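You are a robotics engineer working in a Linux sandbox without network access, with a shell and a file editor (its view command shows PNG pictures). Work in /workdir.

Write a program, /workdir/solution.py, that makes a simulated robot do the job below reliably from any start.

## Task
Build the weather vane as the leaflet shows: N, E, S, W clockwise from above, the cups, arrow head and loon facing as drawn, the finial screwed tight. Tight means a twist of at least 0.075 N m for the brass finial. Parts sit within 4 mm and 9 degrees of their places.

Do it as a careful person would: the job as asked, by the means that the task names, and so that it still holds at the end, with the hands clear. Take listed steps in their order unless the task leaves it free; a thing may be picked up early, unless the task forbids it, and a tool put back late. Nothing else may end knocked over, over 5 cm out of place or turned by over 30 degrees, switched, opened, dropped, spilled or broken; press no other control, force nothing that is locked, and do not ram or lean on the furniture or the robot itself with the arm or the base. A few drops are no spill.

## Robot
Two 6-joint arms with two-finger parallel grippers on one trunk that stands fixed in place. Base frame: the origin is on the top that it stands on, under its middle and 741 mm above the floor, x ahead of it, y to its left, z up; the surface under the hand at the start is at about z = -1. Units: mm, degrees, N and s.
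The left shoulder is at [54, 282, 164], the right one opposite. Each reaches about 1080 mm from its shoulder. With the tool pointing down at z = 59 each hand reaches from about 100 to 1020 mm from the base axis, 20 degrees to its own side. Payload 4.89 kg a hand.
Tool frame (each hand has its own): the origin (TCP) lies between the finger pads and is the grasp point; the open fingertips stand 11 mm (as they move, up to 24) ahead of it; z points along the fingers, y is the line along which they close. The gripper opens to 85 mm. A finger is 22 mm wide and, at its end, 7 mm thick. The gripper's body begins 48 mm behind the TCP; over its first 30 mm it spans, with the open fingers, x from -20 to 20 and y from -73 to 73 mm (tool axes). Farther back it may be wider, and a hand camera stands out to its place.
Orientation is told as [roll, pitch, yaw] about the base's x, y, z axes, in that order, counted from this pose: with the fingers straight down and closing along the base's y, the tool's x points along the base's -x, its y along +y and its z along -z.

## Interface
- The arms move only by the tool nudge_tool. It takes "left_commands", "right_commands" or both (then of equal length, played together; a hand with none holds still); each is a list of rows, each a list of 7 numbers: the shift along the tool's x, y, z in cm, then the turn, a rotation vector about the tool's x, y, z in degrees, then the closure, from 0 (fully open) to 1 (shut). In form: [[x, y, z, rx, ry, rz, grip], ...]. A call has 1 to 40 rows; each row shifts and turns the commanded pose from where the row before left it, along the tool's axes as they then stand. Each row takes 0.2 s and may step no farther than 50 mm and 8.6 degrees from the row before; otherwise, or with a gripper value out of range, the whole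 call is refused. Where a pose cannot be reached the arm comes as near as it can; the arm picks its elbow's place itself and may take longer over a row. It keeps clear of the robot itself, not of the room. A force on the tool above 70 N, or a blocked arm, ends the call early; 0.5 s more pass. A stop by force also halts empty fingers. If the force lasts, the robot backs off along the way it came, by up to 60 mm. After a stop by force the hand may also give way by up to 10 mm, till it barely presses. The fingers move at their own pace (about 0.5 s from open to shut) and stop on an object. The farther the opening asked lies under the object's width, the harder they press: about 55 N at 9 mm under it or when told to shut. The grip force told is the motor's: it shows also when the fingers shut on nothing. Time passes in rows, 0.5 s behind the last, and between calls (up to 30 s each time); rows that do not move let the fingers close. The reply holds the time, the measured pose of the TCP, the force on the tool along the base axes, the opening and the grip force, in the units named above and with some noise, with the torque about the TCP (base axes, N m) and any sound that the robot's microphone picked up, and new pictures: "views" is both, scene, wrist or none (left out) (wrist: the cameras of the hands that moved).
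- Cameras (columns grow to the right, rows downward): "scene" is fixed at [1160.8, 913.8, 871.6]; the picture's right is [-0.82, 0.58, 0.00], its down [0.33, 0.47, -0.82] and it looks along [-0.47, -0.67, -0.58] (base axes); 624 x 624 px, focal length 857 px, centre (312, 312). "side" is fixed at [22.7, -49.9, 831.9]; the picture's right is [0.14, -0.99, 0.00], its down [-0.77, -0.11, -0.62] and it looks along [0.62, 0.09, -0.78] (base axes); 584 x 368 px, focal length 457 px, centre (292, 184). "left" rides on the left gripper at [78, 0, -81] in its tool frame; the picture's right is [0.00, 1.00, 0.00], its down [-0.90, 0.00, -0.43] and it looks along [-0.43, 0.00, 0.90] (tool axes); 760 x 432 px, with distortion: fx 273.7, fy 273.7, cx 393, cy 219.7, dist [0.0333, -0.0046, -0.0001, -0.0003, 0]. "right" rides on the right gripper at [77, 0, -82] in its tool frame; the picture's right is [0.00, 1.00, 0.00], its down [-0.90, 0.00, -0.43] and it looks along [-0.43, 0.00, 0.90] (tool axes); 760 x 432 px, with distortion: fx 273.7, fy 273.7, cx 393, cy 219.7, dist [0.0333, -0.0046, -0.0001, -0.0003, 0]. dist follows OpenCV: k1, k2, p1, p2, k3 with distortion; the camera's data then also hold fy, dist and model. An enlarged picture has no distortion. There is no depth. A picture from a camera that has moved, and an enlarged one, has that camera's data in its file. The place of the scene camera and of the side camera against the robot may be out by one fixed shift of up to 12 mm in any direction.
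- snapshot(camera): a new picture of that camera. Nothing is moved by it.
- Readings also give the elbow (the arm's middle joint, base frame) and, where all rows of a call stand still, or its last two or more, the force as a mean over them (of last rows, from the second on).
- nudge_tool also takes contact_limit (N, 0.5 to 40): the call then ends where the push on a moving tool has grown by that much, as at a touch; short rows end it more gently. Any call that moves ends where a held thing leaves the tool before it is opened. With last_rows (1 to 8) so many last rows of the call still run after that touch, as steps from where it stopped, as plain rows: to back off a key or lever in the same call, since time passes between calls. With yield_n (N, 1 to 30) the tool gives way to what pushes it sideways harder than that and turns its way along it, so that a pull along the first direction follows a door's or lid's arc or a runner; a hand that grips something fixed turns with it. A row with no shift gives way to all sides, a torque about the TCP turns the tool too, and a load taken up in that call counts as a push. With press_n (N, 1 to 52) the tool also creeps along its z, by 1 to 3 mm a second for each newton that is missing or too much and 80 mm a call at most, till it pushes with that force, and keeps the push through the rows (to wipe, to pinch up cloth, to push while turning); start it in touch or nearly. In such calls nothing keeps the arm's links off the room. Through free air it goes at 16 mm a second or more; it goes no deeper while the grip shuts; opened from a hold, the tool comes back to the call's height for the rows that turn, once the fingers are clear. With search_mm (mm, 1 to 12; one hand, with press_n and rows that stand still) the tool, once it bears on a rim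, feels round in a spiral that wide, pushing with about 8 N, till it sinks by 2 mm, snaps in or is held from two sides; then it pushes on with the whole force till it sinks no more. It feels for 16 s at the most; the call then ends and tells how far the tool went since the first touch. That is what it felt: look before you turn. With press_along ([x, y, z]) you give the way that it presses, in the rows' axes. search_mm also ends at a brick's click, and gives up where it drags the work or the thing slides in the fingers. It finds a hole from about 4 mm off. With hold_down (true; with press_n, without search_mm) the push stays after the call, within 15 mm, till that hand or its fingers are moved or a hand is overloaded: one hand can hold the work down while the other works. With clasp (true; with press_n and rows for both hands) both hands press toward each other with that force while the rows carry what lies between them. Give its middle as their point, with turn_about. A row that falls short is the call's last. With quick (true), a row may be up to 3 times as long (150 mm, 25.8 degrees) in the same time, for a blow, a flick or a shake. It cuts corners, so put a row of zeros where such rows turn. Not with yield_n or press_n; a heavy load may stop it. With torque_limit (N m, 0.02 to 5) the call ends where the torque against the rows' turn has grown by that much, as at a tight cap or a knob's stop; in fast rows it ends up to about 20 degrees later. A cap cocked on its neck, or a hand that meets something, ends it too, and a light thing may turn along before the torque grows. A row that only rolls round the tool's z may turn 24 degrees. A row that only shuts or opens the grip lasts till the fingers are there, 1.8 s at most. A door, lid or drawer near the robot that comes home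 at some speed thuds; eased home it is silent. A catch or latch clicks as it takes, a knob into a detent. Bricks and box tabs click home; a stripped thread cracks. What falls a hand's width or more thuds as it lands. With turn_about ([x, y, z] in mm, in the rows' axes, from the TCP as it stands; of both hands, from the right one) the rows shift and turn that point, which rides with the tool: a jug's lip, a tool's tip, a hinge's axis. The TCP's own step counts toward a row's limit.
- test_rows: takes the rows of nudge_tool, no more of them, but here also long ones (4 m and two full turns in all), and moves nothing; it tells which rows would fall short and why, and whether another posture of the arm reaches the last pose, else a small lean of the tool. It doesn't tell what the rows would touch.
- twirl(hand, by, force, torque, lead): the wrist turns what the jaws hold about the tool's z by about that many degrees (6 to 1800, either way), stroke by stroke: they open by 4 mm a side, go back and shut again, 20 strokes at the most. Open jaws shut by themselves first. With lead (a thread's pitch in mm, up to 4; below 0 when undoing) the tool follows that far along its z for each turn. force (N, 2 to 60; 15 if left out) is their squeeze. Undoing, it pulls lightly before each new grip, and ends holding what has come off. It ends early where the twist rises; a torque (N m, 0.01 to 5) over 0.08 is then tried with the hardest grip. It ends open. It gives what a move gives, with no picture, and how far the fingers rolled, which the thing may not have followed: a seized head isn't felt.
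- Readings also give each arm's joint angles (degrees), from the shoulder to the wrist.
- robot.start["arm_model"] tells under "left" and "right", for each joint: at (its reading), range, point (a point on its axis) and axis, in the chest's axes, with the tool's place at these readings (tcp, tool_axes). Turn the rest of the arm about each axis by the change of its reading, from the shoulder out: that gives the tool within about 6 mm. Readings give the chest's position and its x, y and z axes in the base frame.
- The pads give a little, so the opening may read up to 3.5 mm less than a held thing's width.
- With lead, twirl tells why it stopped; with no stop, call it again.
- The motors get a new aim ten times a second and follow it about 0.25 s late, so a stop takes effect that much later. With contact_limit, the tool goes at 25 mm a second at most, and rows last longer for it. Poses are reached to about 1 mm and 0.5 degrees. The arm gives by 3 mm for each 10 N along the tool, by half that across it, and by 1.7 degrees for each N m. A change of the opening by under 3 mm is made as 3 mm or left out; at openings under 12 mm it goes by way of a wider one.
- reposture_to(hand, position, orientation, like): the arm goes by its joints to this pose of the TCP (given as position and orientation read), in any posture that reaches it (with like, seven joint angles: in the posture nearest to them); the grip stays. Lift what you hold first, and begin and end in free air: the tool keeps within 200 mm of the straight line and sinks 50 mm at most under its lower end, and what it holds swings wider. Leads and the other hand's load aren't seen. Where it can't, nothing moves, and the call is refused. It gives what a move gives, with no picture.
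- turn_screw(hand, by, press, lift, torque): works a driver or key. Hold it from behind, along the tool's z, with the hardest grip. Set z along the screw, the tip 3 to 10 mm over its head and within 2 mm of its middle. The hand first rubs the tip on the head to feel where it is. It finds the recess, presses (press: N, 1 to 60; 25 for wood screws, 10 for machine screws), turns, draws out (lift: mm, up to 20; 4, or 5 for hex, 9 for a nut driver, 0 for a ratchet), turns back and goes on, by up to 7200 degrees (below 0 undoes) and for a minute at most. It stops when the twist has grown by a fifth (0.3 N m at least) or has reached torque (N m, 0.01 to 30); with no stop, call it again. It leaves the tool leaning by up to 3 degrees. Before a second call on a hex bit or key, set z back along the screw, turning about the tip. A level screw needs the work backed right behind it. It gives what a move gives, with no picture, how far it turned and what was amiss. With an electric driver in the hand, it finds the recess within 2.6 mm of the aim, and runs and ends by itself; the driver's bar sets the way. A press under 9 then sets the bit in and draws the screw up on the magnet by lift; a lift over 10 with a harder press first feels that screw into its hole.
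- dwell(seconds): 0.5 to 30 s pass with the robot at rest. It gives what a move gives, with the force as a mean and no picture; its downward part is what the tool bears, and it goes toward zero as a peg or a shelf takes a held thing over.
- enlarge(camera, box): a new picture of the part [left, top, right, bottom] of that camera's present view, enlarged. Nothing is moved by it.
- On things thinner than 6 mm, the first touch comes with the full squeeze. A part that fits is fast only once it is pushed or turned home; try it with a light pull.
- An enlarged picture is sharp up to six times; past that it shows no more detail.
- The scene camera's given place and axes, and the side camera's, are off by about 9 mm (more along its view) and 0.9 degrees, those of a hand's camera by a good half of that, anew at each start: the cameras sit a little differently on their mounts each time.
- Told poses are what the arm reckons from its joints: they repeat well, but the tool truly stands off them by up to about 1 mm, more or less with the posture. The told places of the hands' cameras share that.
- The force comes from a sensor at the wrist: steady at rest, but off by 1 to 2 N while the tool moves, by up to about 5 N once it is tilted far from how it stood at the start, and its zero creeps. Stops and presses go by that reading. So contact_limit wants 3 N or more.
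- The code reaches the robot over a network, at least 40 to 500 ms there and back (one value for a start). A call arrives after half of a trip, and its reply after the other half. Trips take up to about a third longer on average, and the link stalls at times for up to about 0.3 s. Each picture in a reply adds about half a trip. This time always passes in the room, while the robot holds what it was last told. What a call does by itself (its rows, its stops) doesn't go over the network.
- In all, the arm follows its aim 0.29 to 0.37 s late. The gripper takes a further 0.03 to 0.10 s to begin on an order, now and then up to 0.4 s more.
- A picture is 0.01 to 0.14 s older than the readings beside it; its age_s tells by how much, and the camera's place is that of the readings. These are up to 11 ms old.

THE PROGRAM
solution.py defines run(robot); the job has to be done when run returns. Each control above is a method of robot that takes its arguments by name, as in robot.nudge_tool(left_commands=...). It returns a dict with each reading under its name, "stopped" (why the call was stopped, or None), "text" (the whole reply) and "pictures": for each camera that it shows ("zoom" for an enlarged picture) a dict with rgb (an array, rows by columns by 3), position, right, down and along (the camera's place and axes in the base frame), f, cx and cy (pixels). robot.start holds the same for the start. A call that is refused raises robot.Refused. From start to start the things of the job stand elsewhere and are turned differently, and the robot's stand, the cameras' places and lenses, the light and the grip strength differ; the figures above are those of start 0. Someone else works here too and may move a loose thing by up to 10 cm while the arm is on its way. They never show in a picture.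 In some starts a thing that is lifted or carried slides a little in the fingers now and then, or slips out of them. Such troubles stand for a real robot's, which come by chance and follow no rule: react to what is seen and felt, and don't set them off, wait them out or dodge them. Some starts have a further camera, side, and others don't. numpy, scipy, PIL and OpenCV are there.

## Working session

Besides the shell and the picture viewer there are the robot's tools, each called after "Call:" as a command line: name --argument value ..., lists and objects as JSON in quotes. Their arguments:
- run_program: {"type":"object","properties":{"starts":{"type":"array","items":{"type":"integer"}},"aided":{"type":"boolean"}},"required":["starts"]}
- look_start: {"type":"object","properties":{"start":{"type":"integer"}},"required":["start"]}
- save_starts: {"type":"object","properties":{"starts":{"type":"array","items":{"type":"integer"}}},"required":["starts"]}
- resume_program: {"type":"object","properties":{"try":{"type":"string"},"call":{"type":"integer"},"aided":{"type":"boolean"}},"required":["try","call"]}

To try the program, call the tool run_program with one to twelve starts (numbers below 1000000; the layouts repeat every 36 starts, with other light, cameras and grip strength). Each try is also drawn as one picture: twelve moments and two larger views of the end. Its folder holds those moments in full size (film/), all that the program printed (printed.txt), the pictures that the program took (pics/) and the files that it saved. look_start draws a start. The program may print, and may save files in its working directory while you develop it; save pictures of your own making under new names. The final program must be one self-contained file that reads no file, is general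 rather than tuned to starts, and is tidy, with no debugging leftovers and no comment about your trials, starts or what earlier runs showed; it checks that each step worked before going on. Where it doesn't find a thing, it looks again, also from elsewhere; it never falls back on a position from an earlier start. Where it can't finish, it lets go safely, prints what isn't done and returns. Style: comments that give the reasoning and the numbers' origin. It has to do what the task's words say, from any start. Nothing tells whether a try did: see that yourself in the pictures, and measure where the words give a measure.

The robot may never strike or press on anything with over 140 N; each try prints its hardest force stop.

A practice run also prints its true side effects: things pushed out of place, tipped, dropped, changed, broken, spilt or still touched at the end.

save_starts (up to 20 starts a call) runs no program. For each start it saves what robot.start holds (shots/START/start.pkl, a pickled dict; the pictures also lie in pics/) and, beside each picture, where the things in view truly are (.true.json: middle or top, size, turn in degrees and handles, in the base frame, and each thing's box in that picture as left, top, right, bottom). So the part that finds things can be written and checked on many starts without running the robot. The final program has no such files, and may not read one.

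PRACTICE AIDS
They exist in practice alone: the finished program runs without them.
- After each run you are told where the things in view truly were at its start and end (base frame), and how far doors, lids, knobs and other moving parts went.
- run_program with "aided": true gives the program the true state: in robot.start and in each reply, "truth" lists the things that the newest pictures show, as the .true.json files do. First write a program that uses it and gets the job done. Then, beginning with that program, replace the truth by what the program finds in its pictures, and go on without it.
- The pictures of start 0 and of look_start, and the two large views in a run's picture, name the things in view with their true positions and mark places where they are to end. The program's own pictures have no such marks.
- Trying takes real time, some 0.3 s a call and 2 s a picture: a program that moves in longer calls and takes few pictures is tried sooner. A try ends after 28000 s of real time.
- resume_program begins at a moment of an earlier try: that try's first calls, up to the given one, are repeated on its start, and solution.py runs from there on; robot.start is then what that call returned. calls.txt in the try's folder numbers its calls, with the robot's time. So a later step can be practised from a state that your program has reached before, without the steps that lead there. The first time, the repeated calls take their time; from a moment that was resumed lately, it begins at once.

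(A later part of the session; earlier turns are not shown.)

```bash
cd /workdir && wc -l src/*.py && cat src/a_geometry.py src/b_parts.py
```

```text
   176 src/a_geometry.py
   236 src/b_parts.py
   270 src/c_vision.py
   238 src/d_arm.py
   192 src/e_world.py
   465 src/f_job.py
   454 src/g_build.py
    75 src/z_dev.py
  2106 total
from dataclasses import dataclass
from functools import cached_property, lru_cache, reduce
from itertools import chain, islice, product, takewhile

import cv2
import numpy as np
from scipy.spatial import ConvexHull, cKDTree
from scipy.spatial.distance import cdist
from scipy.spatial.transform import Rotation

UP = np.array([0.0, 0.0, 1.0])


# ------------------------------------------------------------------------------------------------
# Poses: 4 x 4 matrices, in mm and degrees
# ------------------------------------------------------------------------------------------------

def pose(position=(0, 0, 0), turn=(0, 0, 0)):
    """A pose from a position and a rotation vector."""
    matrix = np.eye(4)
    matrix[:3, :3] = cv2.Rodrigues(np.radians(np.asarray(turn, float)))[0]
    matrix[:3, 3] = position
    return matrix


def spin(yaw):
    return pose(turn=(0, 0, yaw))


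def shifted(matrix, by):
    """The same pose, moved along the base's axes."""
    return pose(by) @ matrix


def inverse(matrix):
    return np.linalg.inv(matrix)


def carry(matrix, points):
    return np.asarray(points, float) @ matrix[:3, :3].T + matrix[:3, 3]


def turn_of(matrix):
    return Rotation.from_matrix(matrix[:3, :3]).as_rotvec(degrees=True)


def yaw_of(matrix):
    return np.degrees(np.arctan2(matrix[1, 0], matrix[0, 0]))


def angle_between(a, b):
    return np.degrees(np.arctan2(np.linalg.norm(np.cross(a, b)), np.dot(a, b)))


def unit(vector):
    return vector / np.linalg.norm(vector)


def wrap(angle, period=360.0):
    return (angle + period / 2) % period - period / 2


# ------------------------------------------------------------------------------------------------
# Shapes: unions of convex solids, each given by its corner points
# ------------------------------------------------------------------------------------------------

def box(x, y, z):
    """Each extent is a (from, to) pair, or a width about zero."""
    x, y, z = [(-e / 2, e / 2) if np.isscalar(e) else e for e in (x, y, z)]
    return np.array([(a, b, c) for a in x for b in y for c in z], float)


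def circle(radius, z, sides=36):
    angle = np.arange(sides) * 2 * np.pi / sides
    return np.column_stack([radius * np.cos(angle), radius * np.sin(angle), np.full(sides, z)])


def square(side, z):
    return np.array([(a * side / 2, b * side / 2, z) for a, b in ((1, 1), (-1, 1), (-1, -1), (1, -1))])


def turned(*profile, sides=36):
    """A solid of revolution about z, from (radius, height) pairs."""
    return np.vstack([circle(radius, z, sides) for radius, z in profile])


def plate(outline, thickness):
    """An upright plate from its (x, z) outline."""
    return np.array([(x, y, z) for x, z in outline for y in (-thickness / 2, thickness / 2)], float)


class Shape:
    """Convex solids, with sample points on every edge that a picture may show.

    `rims` are the outlines of holes, as (points, normal of the face that they lie on).
    """

    def __init__(self, solids, rims=(), scale=1.0, step=1.5):
        self.solids = [np.asarray(solid) * scale for solid in solids]
        self.planes, edges = [], []
        for solid in self.solids:
            hull = ConvexHull(solid)
            self.planes.append(np.unique(hull.equations.round(5), axis=0))
            for face, (corners, others) in enumerate(zip(hull.simplices, hull.neighbors)):
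                for k, other in enumerate(others):
                    n1, n2 = hull.equations[face, :3], hull.equations[other, :3]
                    if other > face and n1 @ n2 < 0.9999:
                        edges.append((*solid[np.delete(corners, k)], n1, n2, 0))
        for points, normal in rims:
            points = np.asarray(points) * scale
            edges += [(a, b, normal, normal, 1) for a, b in zip(points, np.roll(points, 1, 0))]
        a, b, n1, n2, rim = (np.array(column, float) for column in zip(*edges))
        length = np.linalg.norm(b - a, axis=1)
        count = np.maximum(1, np.round(length / step)).astype(int)
        edge = np.repeat(np.arange(len(a)), count)
        along = (np.concatenate([np.arange(n) for n in count]) + 0.5) / count[edge]
        points = a[edge] + along[:, None] * (b - a)[edge]
        n1, n2, rim = n1[edge], n2[edge], rim[edge] > 0
        # Where solids overlap, an edge is real only if one or three of the four quarters round it
        # are filled; with two it lies in a flat face, with four it is buried.
        sharp = ((n1 * n2).sum(1) < 0.93) & ~rim
        out, across = n1 + n2, n1 - n2
        out /= np.linalg.norm(out, axis=1, keepdims=True)
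        across /= np.linalg.norm(across, axis=1, keepdims=True) + 1e-9
        filled = sum(self.depth(points + 0.1 * way) > 0 for way in (out, -out, across, -across))
        keep = ~sharp | (filled % 2 == 1)
        self.points, self.n1, self.n2 = points[keep], n1[keep], n2[keep]
        self.tangents = ((b - a) / length[:, None])[edge][keep]
        self.lengths = (length / count)[edge][keep]
        self.sharp = (sharp | rim)[keep]
        self.corners = np.vstack(self.solids)
        self.middle = (self.corners.min(0) + self.corners.max(0)) / 2
        self.radius = np.linalg.norm(self.corners - self.middle, axis=1).max()

    @cached_property
    def skin(self):
        """Points all over the solids' faces, one for each 2 mm cube."""
        points = [self.points]
        for solid in self.solids:
            for triangle in solid[ConvexHull(solid).simplices]:
                n = int(np.ptp(triangle, axis=0).max() / 4) + 1
                shares = [(i, j, n - i - j) for i in range(n + 1) for j in range(n + 1 - i)]
                points.append(np.array(shares) @ triangle / n)
        points = np.vstack(points)
        return points[np.unique((points / 2).round(), axis=0, return_index=True)[1]]

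    def lying(self, side):
        """Its pose on the level 0 with this direction pointing down, and its middle over the origin."""
        axis = np.cross(UP, side) + (0, 1e-9, 0)
        axes = pose(turn=unit(axis) * angle_between(side, -UP))
        return shifted(axes, -np.r_[carry(axes, self.middle)[:2], carry(axes, self.corners)[:, 2].min()])

    def stable_sides(self):
        """The directions of the hull's faces on which it is likely to rest: those that bring its weight low."""
        planes, weight = ConvexHull(self.corners).equations, self.skin.mean(0)
        heights = -(planes[:, :3] @ weight + planes[:, 3])
        plumb = weight + planes[:, :3] * heights[:, None]
        is_inside = (plumb @ planes[:, :3].T + planes[:, 3]).max(1) < 0.05
        return [planes[k, :3] for k in heights.argsort() if is_inside[k] and heights[k] < 2 * heights.min()]

    def depth(self, points):
        """How far inside the shape each point lies; outside, minus a lower bound of its distance."""
        return -np.min([(points @ p[:, :3].T + p[:, 3]).max(1) for p in self.planes], axis=0)

    def hides(self, points, eye):
        """Which of the points the shape hides from the eye (all in the shape's frame)."""
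        hidden = np.zeros(len(points), bool)
        for planes in self.planes:
            at_point = points @ planes[:, :3].T + planes[:, 3] + 0.08
            at_eye = planes[:, :3] @ eye + planes[:, 3] + 0.08
            with np.errstate(divide="ignore", invalid="ignore"):
                cut = at_point / (at_point - at_eye)
            enter = np.where(at_point > at_eye, cut, 0).max(1)
            leave = np.where(at_point < at_eye, cut, 1).min(1)
            hidden |= enter < leave
        return hidden


# ------------------------------------------------------------------------------------------------
# The kit, as measured in enlarged pictures. All of it is larger or smaller by one factor, which
# the foot gives. A part's origin is where it bears on the part below.
# ------------------------------------------------------------------------------------------------

X_AXIS, Y_AXIS = np.eye(3)[:2]
MAST_TOP = 233.0
BOARD = 5.0  # the board's thickness
SOCKET = 14.0  # height of the arms' sockets and of the wooden holders
PEG = 12.5  # length of the square pegs that go into them
CARD, LEAN = 301.7, pose(turn=(-30, 0, 0))  # the leaflet's height and slant


@dataclass
class Design:
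    name: str
    solids: list
    rims: list
    fold: int  # in how many turns about z it looks the same; 0 for a round part
    pinches: list  # where the pads may hold it, the best first: (centre, closing direction, width)
    stand: tuple = None  # what it is laid out on, as (solid, height)
    length: float = 0.0  # of a part whose two ends are alike


def foot_solids():
    bolt = carry(spin(30), turned((4.8, 7.4), (4.8, 12), sides=6))
    return [np.vstack([square(126, 0), box(130, 130, (2, 7.4))]),
            turned((40.2, 7.4), (30, 14)), turned((30, 14), (27, 22)),
            turned((9.9, 22), (9.9, 75), (6.6, 79.5)),
            np.vstack([box(13.8, 13.8, (79.5, 88)), square(10.4, 94)]),
            turned((4.5, 94), (4.5, 222.5), (4.1, 224), (4.1, 231), (3, MAST_TOP), sides=18),
            *(bolt + corner for corner in square(100, 0))]


def rim_solids():
    """The outer 15 mm of the board, about the foot as it is laid out."""
    return [*(box(882, y, (-BOARD, 0)) for y in ((-209, -194), (116, 131))),
            *(box(x, (-209, 131), (-BOARD, 0)) for x in ((-441, -426), (426, 441)))]


def leaflet_solids():
    """A card that leans back by 30 degrees from its lower edge, and the flap that it stands on."""
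    return [carry(LEAN, box(421.6, (0, 2), (0, CARD))), box(421.6, (2, 145), (0, 2))]


def tube(name, radius, height):
    solid = turned((radius, 0), (radius, height - 0.6), (radius - 0.6, height))
    holds = np.arange(height - min(height / 2, 11), 0, -14)
    return Design(name, [solid], [(circle(5, height), UP), (circle(5, 0), -UP)], 0,
                  [((0, 0, z), Y_AXIS, 2 * radius) for z in holds], length=height)


def ball(name, radius, height, bore):
    angle = np.linspace(-1, 1, 13) * np.arcsin(height / 2 / radius)
    solid = turned(*zip(radius * np.cos(angle), height / 2 + radius * np.sin(angle)))
    return Design(name, [solid], [(circle(bore, height), UP), (circle(bore, 0), -UP)], 0,
                  [((0, 0, height / 2), Y_AXIS, 2 * radius)], length=height)


def spider(name, count, length, hub, bore, pinches):
    """A hub with arms that end in sockets."""
    solids, rims = [hub], [(bore, UP)]
    for arm in (spin(360 * k / count) for k in range(count)):
        solids += [carry(arm, box((length - 9, length + 9), 18, (0, SOCKET))),
                   carry(arm, box((10, length - 9), 7.8, (0, 8)))]
        rims.append((carry(arm, square(12.4, SOCKET) + (length, 0, 0)), UP))
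    return Design(name, solids, rims, count, pinches)


def pegged(name, solids, fold, pinches, rims=()):
    """An ornament on a collar and a square peg. Lying flat, it can be taken by these too."""
    peg = np.vstack([box(10, 10, (1 - PEG, 0)), square(8, -PEG)])
    pinches = [*pinches, *(((0, y, z), X_AXIS, 16) for y, z in ((5.5, 2), (-5.5, 2), (6.5, 3), (-6.5, 3))),
               ((0, 0, -8), X_AXIS, 10)]
    return Design(name, [peg, box(16, 16, (0, 4)), *solids], list(rims), fold, pinches,
                  (box(18.8, 18.8, (0, SOCKET + 0.2)), SOCKET + 0.2))


def letter(name, *lines):
    """Strokes of 5.2 x 6 mm with eight-sided ends, on a bar."""
    end = carry(spin(22.5), circle(2.8, 0, 8))[:, :2]
    strokes = [plate(np.vstack([end + a, end + b]), 6) for line in lines for a, b in zip(line, line[1:])]
    return pegged(name, [box(30, 6, (4, 7)), box(16, 6, (7, 9.2)), *strokes], 2 if name == "W" else 1,
                  [((0, 0, 24), Y_AXIS, 6), ((0, 0, 5.5), X_AXIS, 30)])


def cup():
    angle = np.radians(np.arange(0, 90, 12))
    mouth = pose((0, 4, 23), (90, 0, 0))  # the dome points along -y
    return pegged("cup", [carry(mouth, turned(*zip(17 * np.cos(angle), 17 * np.sin(angle)))),
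                          box(12, 4, (4, 8))],
                  1, [((0, -4.5, 21), Y_AXIS, 17), ((0, 2, 23), X_AXIS, 34)],
                  [(carry(mouth, circle(15.4, 0)), Y_AXIS)])


def designs():
    hub = turned((12, 0), (12, 21.4), (11.4, 22))
    ring = tube("ring", 11, 8)
    ring.stand = turned((8, 0), (8, 8)), 8.0
    low, mid, top = 11.6, 24.6, 37.6
    loon = [[(-57.7, 16.9), (-39.7, 4), (29.9, 4), (38.8, 11.9), (33.3, 22.8), (5, 30.4), (-24.7, 28.8)],
            [(20.9, 24.8), (34.5, 22), (33.2, 42.7), (20.3, 43.3)],
            [(33.2, 42.7), (20.3, 43.3), (18.2, 46.7), (21, 54.5), (29.7, 57.5), (60.7, 47.7)]]
    return [
        Design("skirt", [turned((28, 0), (28, 1.8), (15, 9)), turned((15, 9), (15, 20))],
               [(circle(10.4, 20), UP), (circle(10.4, 0), -UP)], 0,
               [((0, 0, 16), Y_AXIS, 30), ((0, 0, 1), Y_AXIS, 56)]),
        ball("large ball", 24, 38, 10.4),
        # The arms stand on the hub's flats, so the pads take it by two corners.
        spider("cross", 4, 80, box(32, 32, (0, 14)), square(14.3, 14),
               [((0, 0, 8), unit(X_AXIS + Y_AXIS), 45.2)]),
        letter("N", [(-11, low), (-11, top), (11, low), (11, top)]),
        letter("E", [(10, low), (-10, low), (-10, top), (10, top)], [(-10, mid), (5.7, mid)]),
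        letter("S", [(10, top), (-6, top), (-10, top - 6.4), (-6, mid + 0.5), (6, mid - 0.5),
                     (10, low + 6.4), (6, low), (-10, low)]),
        letter("W", [(-14.3, top), (-7.7, low), (0, 31), (7.7, low), (14.3, top)]),
        tube("sleeve", 11, 50),
        spider("rotor", 3, 60, hub, circle(5, 22), [((0, 0, 16), Y_AXIS, 24), ((0, 0, 16), X_AXIS, 24)]),
        cup(), cup(), cup(),
        ball("small ball", 16, 25.8, 5),
        ring,
        spider("bar", 2, 90, hub, circle(5, 22), [((0, 0, 12), Y_AXIS, 24), ((0, 0, 17), X_AXIS, 24)]),
        pegged("loon", [plate(outline, 5) for outline in loon], 1, [((0, 0, 18), Y_AXIS, 5)]),
        pegged("arrow", [plate([(-14, 4), (-14, 33.6), (40, 19)], 6), box(12, 5.6, (4, 12))], 1,
               [((0, 0, 19), Y_AXIS, 6), ((13, 0, 19), X_AXIS, 54)]),
        Design("finial", [turned((12.2, 0), (12.2, 11.2)), turned((11, 11.2), (5, 15.3)),
                          turned((5, 15.3), (7, 21.2), (1.2, 35))], [], 0,
               [((0, 0, 5.6), Y_AXIS, 24.4)]),
    ]


def steps():
    """The leaflet's steps in their order: (part, the part that carries it, its place on that).

    The foot's x is east and its y north. A ring of arms is turned as drawn, and so is what stands
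    on it: the letters read outwards, the cups' domes lead clockwise, loon and arrow face one way.
    """
    def on_mast(name, z, yaw=0):
        return name, "foot", pose((0, 0, z)) @ spin(yaw)

    def on_arm(name, carrier, length, bearing, yaw=0):
        return name, carrier, spin(bearing) @ pose((length, 0, SOCKET)) @ spin(yaw)

    return [on_mast("skirt", 22), on_mast("large ball", 42), on_mast("cross", 80),
            *(on_arm(name, "cross", 80, bearing) for name, bearing in zip("NESW", (90, 0, -90, 180))),
            on_mast("sleeve", 94), on_mast("rotor", 144, -90),
            *(on_arm("cup", "rotor", 60, bearing) for bearing in (0, 120, -120)),
            on_mast("small ball", 166), on_mast("ring", 192), on_mast("bar", 200),
            on_arm("loon", "bar", 90, 180, 180), on_arm("arrow", "bar", 90, 0),
            on_mast("finial", 224)]


class Thing:
    """Something on the table: its shape, and its place as last seen (None while that is unknown)."""

    def __init__(self, name, shape, place=None, fold=1, carrier=None):
        self.name, self.shape, self.place, self.fold, self.carrier = name, shape, place, fold, carrier

    @property
    def middle(self):
        return carry(self.place, self.shape.middle)

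    @property
    def corners(self):
        return carry(self.place, self.shape.corners)


def is_upright(place):
    return angle_between(place[:3, 2], UP) < 35


class Part(Thing):
    def __init__(self, design, scale, carrier, seat):
        super().__init__(design.name, Shape(design.solids, design.rims, scale), None, design.fold, carrier)
        self.seat = shifted(seat, (scale - 1) * seat[:3, 3])
        # How far it slides down the mast, or into its socket
        self.depth = scale * (MAST_TOP - seat[2, 3] if carrier.name == "foot" else PEG)
        self.thread = self.depth * (design.name == "finial")  # of which it goes so much only by turning
        self.pinches = [(np.multiply(centre, scale), way, width * scale) for centre, way, width in design.pinches]
        self.flips = [np.eye(4)] + [pose((0, 0, design.length * scale), (0, 180, 0))] * (design.length > 0)
        self.stand, self.laid_out = None, np.eye(4)
        if design.stand:
            solid, height = design.stand
            self.stand, self.laid_out = Thing("stand", Shape([solid], scale=scale)), pose((0, 0, height * scale))
        self.rests = self.lying([-UP, *self.shape.stable_sides()])
        self.last_seen = None
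        self.seated = False

    @property
    def target(self):
        return self.carrier.place @ self.seat

    def lying(self, sides):
        """Its poses on the table with these sides down, leaving out those within 15 degrees of another."""
        kept = []
        for side in sides:
            if not kept or (np.array(self.lookalikes(np.eye(4)))[:, :3, :3] @ side @ np.transpose(kept)).max() < 0.966:
                kept.append(side)
        return [self.shape.lying(side) for side in kept]

    def layings(self):
        """The poses in which it may be let go on the table: an ornament flat, any other part upright.

        That may lean, about the line between the pads, as long as it is sure to fall back on its base.
        """
        if self.stand and self.fold:
            return self.rests[1:]
        base, weight = self.shape.corners[self.shape.corners[:, 2] < 0.1], self.shape.skin.mean(0)
        poses = [self.shape.lying(carry(pose(turn=lean * self.pinches[0][1]), -UP))
                 for lean in (0, 25, -25, 45, -45, 60, -60)]
        return [lie for lie in poses if ((carry(lie, base) - carry(lie, weight))[:, :2] @ lie[:2, 2]).max() > -1e-3]

    def is_over_target(self, place):
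        x, y, z = (place - self.target)[:3, 3]
        return is_upright(place) and np.hypot(x, y) < 6 and z > -6

    def is_home(self, place):
        """Whether it sits straight and is down; the finial has its thread still to go."""
        return (self.is_over_target(place) and angle_between(place[:3, 2], self.target[:3, 2]) < 7
                and (place - self.target)[2, 3] < 3 + self.thread)

    def footing(self, place):
        """The stand that hides its lower end where it is laid out, as a list of (shape, pose)."""
        return [(self.stand.shape, place @ inverse(self.laid_out))] if self.stand and is_upright(place) else []

    def stands_at(self, place):
        self.place = self.last_seen = place
        if self.footing(place) and self.stand.place is None:
            self.stand.place = place @ inverse(self.laid_out)

    def lookalikes(self, place):
        """The poses, turned about its own z, that are the same as this one to look at."""
        count = self.fold or 24
        return [place @ spin(360 * k / count) for k in range(count)]
```

```bash
cd /workdir && cat src/d_arm.py src/e_world.py
```

```text
# ------------------------------------------------------------------------------------------------
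# The arms
# ------------------------------------------------------------------------------------------------

STRAIGHT_DOWN = np.diag([-1.0, 1.0, -1.0, 1.0])  # the tool's axes at the orientation [0, 0, 0]
FULL_GAP = 85.0


class Mishap(Exception):
    """A step didn't go as planned."""


def tool_axes(yaw, tilt=0):
    """The tool pointing down, then tilted so that the camera's side goes up, then turned."""
    return spin(yaw) @ pose(turn=(0, tilt, 0)) @ STRAIGHT_DOWN


def between(a, b, share):
    turn = pose(turn=share * turn_of(inverse(a) @ b))
    return shifted(a @ turn, share * (b - a)[:3, 3])


def distance(a, b):
    """From one pose to another: (mm, degrees)."""
    return np.linalg.norm((b - a)[:3, 3]), np.linalg.norm(turn_of(inverse(a) @ b))


def fingertip(gap):
    """How far the tips stand ahead of the TCP: the pads swing on links of 57 mm (11 to 24 mm)."""
    return np.sqrt(57.15 ** 2 - (gap / 2 - 5.2) ** 2) - 32.8


@lru_cache(None)
def fingers_shape(gap):
    """Pads, links and palm in the tool's frame, as measured in the other hand's pictures."""
    half, tip = gap / 2, fingertip(gap)
    links = [(half + 2, tip - 33), (half + 14, tip - 33), (half + 28, tip - 45), (half / 2 + 52, -62),
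             (half / 4 + 61, -88), (8, -76)]
    finger = [box(22, (half, half + 7), (tip - 37.5, tip)),
              box(16, (half + 7, half + 13.5), (tip - 42, tip - 5)),
              np.array([(x, y, z) for x in (-20, 20) for y, z in links])]
    return Shape([*finger, *(solid * (1, -1, 1) for solid in finger), box(40, 46, (-78, -48))], step=20)


@lru_cache(None)
def body_shape():
    """The palm, the motor's housing, the plug's box and the camera on its bracket."""
    return Shape([box(40, 46, (-78, -48)), box(44, 86, (-90, -78)),
                  turned((30, -80), (39, -98), (44, -190), sides=12), box((-57, -30), 32, (-120, -81)),
                  plate([(87, -81), (97, -104), (74, -116), (38, -130), (38, -112), (64, -91)], 27)], step=20)


@lru_cache(None)
def hand_shape(gap):
    return Shape(fingers_shape(gap).solids + body_shape().solids[1:], step=20)


class Chain:
    """The arm's kinematics, from the model that the robot tells."""

    def __init__(self, model, chest):
        self.joints = np.flatnonzero(np.linalg.norm(model["axis"], axis=1))
        self.at, self.range, self.axes, self.points = (
            np.array(model[key], float)[self.joints] for key in ("at", "range", "axis", "point"))
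        self.points += chest
        self.allowed = self.range + (4, -4)
        self.allowed[1, 0] = -45  # leaning back farther, the elbow nears the other arm and the room behind
        self.tool = pose(np.add(model["tcp"], chest))
        self.tool[:3, :3] = Rotation.from_matrix(np.transpose(model["tool_axes"])).as_matrix()

    def forward(self, angles):
        """The tool's pose, and a point and the direction of each joint's axis."""
        moved, points, axes = np.eye(4), [], []
        for point, axis, angle in zip(self.points, self.axes, angles - self.at):
            points.append(carry(moved, point))
            axes.append(moved[:3, :3] @ axis)
            moved = moved @ pose(point, axis * angle) @ pose(-point)
        return moved @ self.tool, np.array(points), np.array(axes)

    def solve(self, target):
        """Joint angles for a pose, elbow up as at the start; None if it is out of reach."""
        angles = self.at.copy()
        for _ in range(30):
            now, points, axes = self.forward(angles)
            # The last joint only rolls the tool, so the other five place it first.
            miss = np.r_[(target - now)[:3, 3], 250 * np.cross(now[:3, 2], target[:3, 2])]
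            if np.linalg.norm(miss) < 0.5:
                angles[5] = wrap(angles[5] + yaw_of(inverse(now) @ target) * np.sign(axes[5] @ now[:3, 2]))
                inside = (angles > self.allowed[:, 0]) & (angles < self.allowed[:, 1])
                return angles if inside.all() else None
            swing = axes - np.outer(axes @ now[:3, 2], now[:3, 2])
            slopes = np.hstack([np.cross(axes, now[:3, 3] - points), 250 * swing])[:5].T
            step = np.degrees(np.linalg.lstsq(slopes, miss, rcond=None)[0])
            angles[:5] += step * min(1, 25 / np.abs(step).max())
        return None

    def limbs(self, angles, count=None):
        """Balls that fill the arm, as rows of (x, y, z, radius): its first links from the base, or all."""
        tool, (base, shoulder, elbow, wrist, knuckle, _), _ = self.forward(angles)
        aside = unit((shoulder - base) * (1, 1, 0))  # the upper arm stands off to this side
        links = [(base - 50 * UP, base, 62), (base, shoulder + 20 * aside, 62), (shoulder, elbow + 131 * aside, 52),
                 (elbow, elbow + 131 * aside, 62), (elbow, wrist, 45), (wrist, knuckle, 60),
                 (knuckle, carry(tool, (0, 0, -242)), 60), (*carry(tool, [(0, 0, -242), (0, 0, -150)]), 48)]
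        return np.vstack([np.linspace((*a, radius), (*b, radius), 2 + int(np.linalg.norm(b - a) / 30))
                          for a, b, radius in links[:count]])


@dataclass
class Load:
    part: Part
    held: np.ndarray  # its pose in the tool's frame
    pinch: np.ndarray  # where the pads touch it, in the tool's frame
    tries: int = 0


class Camera:
    """A camera on its mount: on a tool, or fixed in the room."""

    def __init__(self, robot, name, slack=0.45):
        self.robot, self.name, self.slack = robot, name, slack
        self.lens = robot.start["pictures"][name]
        self.tool, self.mount, self.mounting_error = np.eye(4), camera_pose(self.lens), np.eye(4)

    def look(self, points, margin=8):
        """An enlarged view that holds these points, and `margin` mm round them."""
        local = carry(inverse(self.tool @ self.mount @ self.mounting_error), points)
        flat = local[:, :2] / np.maximum(local[:, 2:], 20)
        square_radius = np.minimum((flat ** 2).sum(1, keepdims=True), 3)
        k1, k2 = self.lens.get("dist", (0, 0))[:2]
        flat *= 1 + k1 * square_radius + k2 * square_radius ** 2
        pixels = flat * self.lens["f"] + (self.lens["cx"], self.lens["cy"])
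        size = np.array(self.lens["rgb"].shape[1::-1])
        extent = np.ptp(pixels, axis=0) + 2 * margin * self.lens["f"] / max(local[:, 2].min(), 60)
        extent = size * np.clip((extent / size).max(), 1 / 6, 1)  # sharp up to six times
        corner = np.clip((pixels.min(0) + pixels.max(0) - extent) / 2, 0, size - extent)
        reply = self.robot.enlarge(camera=self.name, box=[int(v) for v in (*corner, *(corner + extent))])
        return View(reply["pictures"]["zoom"], self.mounting_error, self.slack)


class Arm(Camera):
    """One arm with its gripper and camera."""

    def __init__(self, robot, name):
        super().__init__(robot, name)
        self.chain = Chain(robot.start["arm_model"][name], robot.start["chest position"])
        self.read(robot.start)
        self.mount = inverse(self.tool) @ self.mount
        self.opening = FULL_GAP
        self.load = None

    @property
    def fingers(self):
        return fingers_shape(round(self.gap)), self.tool

    def read(self, reply):
        self.tool = pose(reply[f"{self.name}_position"])
        self.tool[:3, :3] = Rotation.from_euler("xyz", reply[f"{self.name}_orientation"], True).as_matrix()
        self.tool = self.tool @ STRAIGHT_DOWN
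        self.gap = reply[f"{self.name}_finger_gap"]
        self.force = np.array(reply[f"{self.name}_ft_force"])
        self.twist = reply[f"{self.name}_torque"][2]
        self.angles = np.array(reply[f"{self.name}_joint angles"])[self.chain.joints]
        return reply

    def commands(self, steps):
        """The rows for steps, each of which is a pose in the tool's frame as it then stands."""
        return {f"{self.name}_commands": [[*map(float, np.r_[step[:3, 3] / 10, turn_of(step)]),
                                           1 - self.opening / FULL_GAP] for step in steps]}

    def send(self, steps, **options):
        """Play the steps, and tell why the robot stopped, if it did."""
        for first in range(0, len(steps), 40):
            reply = self.read(self.robot.nudge_tool(**self.commands(steps[first:first + 40]), **options))
            if reply["stopped"]:
                log("   stop:", "touch" if "as much as was asked" in reply["stopped"] else reply["stopped"][:70])  # dev
                return reply["stopped"]
        return None

    def steps(self, path, speed):
        """Straight from pose to pose, at up to `speed` mm/s and 40 degrees/s."""
        poses = [self.tool]
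        for goal in path:
            start = poses[-1]
            mm, degrees = distance(start, goal)
            count = max(int(np.ceil(max(mm / (0.2 * speed), degrees / 8))), 1)
            # Fast legs begin and end with a half step, so that the arm doesn't cut the corners.
            shares = (np.arange(count) + 0.5) / count if speed > 50 and count > 1 else np.arange(1, count) / count
            poses += [between(start, goal, share) for share in shares] + [goal]
        return [inverse(a) @ b for a, b in zip(poses, poses[1:])]

    def reaches(self, path):
        """Ask the robot, which knows its own body best. It takes 40 rows, so steps are joined."""
        steps = self.steps(path, 240)
        size = len(steps) // 40 + 1
        joined = [reduce(np.matmul, steps[first:first + size]) for first in range(0, len(steps), size)]
        return "fall short" not in self.robot.test_rows(**self.commands(joined))["text"]

    def follow(self, path, speed=200, **options):
        return self.send(self.steps(path, speed), **options)

    def go(self, *path, speed=200, **options):
        stopped = self.follow(path, speed, **options)
        if stopped:
            raise Mishap(f"the {self.name} arm was stopped: {stopped}")
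        if distance(self.tool, path[-1])[0] > 8:
            raise Mishap(f"the {self.name} arm fell short")

    def settle(self, goal):
        """Steps add up in the arm's aim, so repeating the remaining miss overcomes joint friction."""
        for _ in range(4):
            mm, degrees = distance(self.tool, goal)
            if mm < 0.4 and degrees < 0.35:
                return
            self.go(between(self.tool, goal, 0.8))

    def open_to(self, opening):
        self.opening = float(np.clip(opening, 0, FULL_GAP))
        self.send([np.eye(4)])

    def feels_something(self):
        """Empty fingers reach the opening asked."""
        return self.gap > self.opening + 2

    def mean_twist(self):
        """Four readings bring the sensor's noise down to under 0.01 N m."""
        twists = []
        for _ in range(4):
            self.read(self.robot.dwell(seconds=0.5))
            twists.append(self.twist)
        return np.mean(twists)

    def viewpoint(self, point, yaw, lean, away, tilt=0):
        """The tool pose whose camera is `away` mm from the point, `lean` degrees off its vertical."""
        axes = tool_axes(yaw, tilt)
        eye = point + carry(spin(yaw) @ pose(turn=(0, -lean, 0)), (0, 0, away))
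        return shifted(axes, eye - carry(axes, self.mount[:3, 3]))


# ------------------------------------------------------------------------------------------------
# Keeping clear
# ------------------------------------------------------------------------------------------------

class Room:
    """What one arm has to keep clear of: the things, the board and the other arm."""

    def __init__(self, arm, other, things, level):
        self.arm, self.level = arm, level
        self.cloud = np.vstack([np.empty((0, 3))] + [carry(thing.place, thing.shape.skin) for thing in things])
        self.tree = cKDTree(self.cloud)
        self.other = np.vstack([other.chain.limbs(other.angles), (*carry(other.tool, (20, 0, -60)), 90)])

    def round_shape(self, shape, place):
        """The gap (up to 20 mm) between a placed shape and its surroundings."""
        near = self.tree.query_ball_point(carry(place, shape.middle), shape.radius + 20)
        local = carry(inverse(place), self.cloud[near])
        local = local[((local > shape.corners.min(0) - 20) & (local < shape.corners.max(0) + 20)).all(1)]
        return min(-shape.depth(local).max(initial=-20), carry(place, shape.corners)[:, 2].min() - self.level)

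    def round_arm(self, tool):
        """The gap (up to 40 mm) round the arm's links; far below zero where the arm doesn't reach."""
        angles = self.arm.chain.solve(tool)
        if angles is None:
            return -100.0
        limbs = self.arm.chain.limbs(angles)
        centres, radii = limbs[:, :3], limbs[:, 3]
        to_things = self.tree.query(centres, distance_upper_bound=105)[0]
        # The robot holds its own parts some way apart, and would fall short there.
        to_other = (cdist(centres, self.other[:, :3]) - self.other[:, 3] - 30).min(1)
        own = self.arm.chain.limbs(angles, 5)
        to_itself = (-hand_shape(round(self.arm.gap)).depth(carry(inverse(tool), own[:, :3])) - own[:, 3]).min()
        return min(40, 3 * (to_itself - 15),
                   (np.min([to_things, to_other, centres[:, 2] - self.level], axis=0) - radii).min())

    def clearance(self, tool):
        """The least gap round arm, hand and load."""
        load = self.arm.load
        gaps = [self.round_arm(tool), self.round_shape(hand_shape(round(self.arm.gap)), tool)]
        return min(gaps + ([self.round_shape(load.part.shape, tool @ load.held)] if load else []))

    def turning_points(self, a, b):
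        """The poses from a to b such that the wrist rolls the way that its joint allows."""
        ends = [self.arm.chain.solve(tool) for tool in (a, b)]
        if any(angles is None for angles in ends) or np.abs(ends[1] - ends[0]).max() < 100:
            return [b]
        path = [self.arm.chain.forward(ends[0] + share * (ends[1] - ends[0]))[0] for share in (1 / 3, 2 / 3)]
        for tool, share in zip(path, (1 / 3, 2 / 3)):
            tool[:3, 3] = (a + share * (b - a))[:3, 3]
        return path + [b]

    def is_clear(self, path, margin):
        """Whether a path keeps the margin; near an end that has less, a little less than that end has."""
        ends = [(tool, self.clearance(tool) - 1.5) for tool in (path[0], path[-1])]
        for a, b in zip(path, path[1:]):
            mm, degrees = distance(a, b)
            for share in np.linspace(0, 1, 2 + int(mm / 12 + degrees / 4))[1:]:
                tool = between(a, b, share)
                needed = min(margin, *(has + 0.05 * distance(tool, end)[0] for end, has in ends))
                if self.clearance(tool) < needed:
                    return False
        return True

    def way_out(self, tool):
        """From a tight spot up to over the vane's top, stepping aside from what overhangs."""
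        path = [tool]
        while path[-1][2, 3] < self.level + 330 and len(path) < 25:
            steps = [shifted(path[-1], step) for step in (20 * UP, *circle(14, 14, 8), *circle(20, 0, 8))]
            path.append(max(steps, key=lambda step: min(self.clearance(step), 14) + 0.15 * step[2, 3]))
        return path

    def route(self, goal):
        """The lowest clear way to the goal, or None."""
        start = self.arm.tool

        def over(tool, share, height):
            tool = tool.copy()
            tool[:3, 3] = *(start + share * (goal - start))[:2, 3], height
            return tool

        def ways():
            yield self.turning_points(start, goal)
            lowest = max(start[2, 3], goal[2, 3])
            for height in np.arange(lowest, max(lowest, 400) + 60, 25):
                for out, on in ((None, 0.7), (0.3, None), (0, None), (None, 1), (0, 1)):
                    a = start if out is None else over(start, out, height)
                    b = goal if on is None else over(goal, on, height)
                    yield [a] * (out is not None) + self.turning_points(a, b) + [goal] * (on is not None)
            up, down = self.way_out(start), self.way_out(goal)[::-1]
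            yield up[1:] + self.turning_points(up[-1], down[0]) + down[1:]

        return next((path for margin in (14, 7) for path in ways()
                     if self.is_clear([start] + path, margin) and self.arm.reaches(path)), None)


# ------------------------------------------------------------------------------------------------
# Choosing a grasp
# ------------------------------------------------------------------------------------------------

PLAY = 6.0  # the pads open by this much on each side of a part
RISE = 55.0  # the hand comes straight down on a part from this high: no part stands higher
STEEPEST = 60  # tilted further, the gripper's body would lie on the board
# Where a pinch may lie on the pad, as (mm from the pad's lower side, mm from its tip)
PAD_SPOTS = [(11, 13), (11, 9), (11, 6.5), (7, 6.5), (11, 4.5), (7, 4.5), (4, 4.5), (11, 3), (4, 3), (3, 2.5), (2, 2)]


@dataclass
class Plan:
    arm: Arm
    grasp: np.ndarray  # the tool's pose in the part's frame
    pinch: np.ndarray  # where the pads touch it, in the tool's frame
    width: float
    pick: np.ndarray  # the part's pose now and where it goes, out of the equally good ones
    put: np.ndarray


def tilt_of(tool):
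    return angle_between(tool[:3, 2], -UP)


def grasps(part, place, target):
    """All the ways to pinch a part, as (its pose, tool pose in its frame, pinch, width), the soundest first."""
    found = []
    if not part.fold:  # a round part is thought of as turned so that its y is level
        place = place @ spin(np.degrees(np.arctan2(place[2, 1], place[2, 0])))
    for flip, (rank, (centre, way, width)), sign, angle in product(
            part.flips, enumerate(part.pinches), (1, -1), range(0, 360, 5)):
        axes = np.eye(4)
        axes[:3, :3] = np.column_stack([np.cross(UP, sign * way), sign * way, -UP])
        axes = axes @ pose(turn=(0, angle, 0))
        pick, put = place @ flip @ axes, target @ axes
        if max(tilt_of(pick), tilt_of(put)) > STEEPEST + 0.5:
            continue
        # An upright hand is best; a tilted one should have its camera on top, out of harm's way.
        cost = 0.6 * rank + (tilt_of(pick) + tilt_of(put)) / 60 + 0.6 * (pick[2, 0] < -0.1) + (put[2, 0] < -0.1)
        for side, bite in PAD_SPOTS:
            pinch = np.array([(side - 11) * np.sign(pick[2, 0]), 0, fingertip(width) - bite])
            found.append((cost + 8 / side + 8 / bite, place @ flip, pose(centre) @ axes @ pose(-pinch), pinch, width))
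    return [grasp[1:] for grasp in sorted(found, key=lambda grasp: grasp[0])]


def least(gaps, needed):
    """The least of the gaps, or the first that is too small."""
    found = np.inf
    for gap in gaps:
        found = min(found, gap)
        if found < needed:
            break
    return found


def ways_down(room, places, grasp, width, rise):
    """Those of a part's poses at which the hand can come down to this grasp, as (merit, pose)."""
    for place in places:
        tool = place @ grasp
        above = [shifted(tool, (0, 0, z)) for z in np.linspace(0, rise, 2 + int(rise / 20))]
        # The body needs more room than the pads: it is measured less well and it swings wider.
        if room.round_shape(fingers_shape(round(width)), tool) < 1:
            continue
        body = least((room.round_shape(body_shape(), tool) for tool in above), 6)
        if body < 6:
            continue
        fingers = least((room.round_shape(fingers_shape(round(width + 2 * PLAY)), tool) for tool in above), 1)
        if fingers < 1:
            continue
        links = least((room.round_arm(above[k]) for k in (0, -1, len(above) // 2)), 0)
        if links < 0:
            continue
        angles, limits = room.arm.chain.solve(tool), room.arm.chain.range
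        strain = (((angles - limits.mean(1)) / np.ptp(limits, axis=1)) ** 2).sum()
        wrist = room.arm.chain.forward(angles)[1][3:, 2].min()
        yield min(fingers, 6) / 3 + body / 7 + min(links, 20) / 20 + min(wrist, 250) / 100 - 4 * strain, place


def choose_grasp(room, part, start, targets, rise):
    """The soundest grasp that the arm can make with the part at the start and at one of the targets, or None.

    The targets differ only by turns about the vertical.
    """
    for place, grasp, pinch, width in grasps(part, start, targets[0]):
        itself = carry(inverse(grasp), part.shape.skin)
        lowest = carry(place @ grasp, hand_shape(round(width)).corners)[:, 2].min()
        if lowest < room.level + 1 or hand_shape(round(width + 2.5)).depth(itself).max() > -0.4:
            continue
        picks = [pick for pick in part.lookalikes(place) if tilt_of(pick @ grasp) < tilt_of(place @ grasp) + 5]
        ends = [(room, targets, grasp, width, rise), (room, picks, grasp, width, RISE + 15)]
        if all(any(ways_down(*end)) for end in ends):
            put, pick = (max(ways_down(*end), key=lambda way: way[0])[1] for end in ends)
            return Plan(room.arm, grasp, pinch, width, pick, put)
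    return None
```

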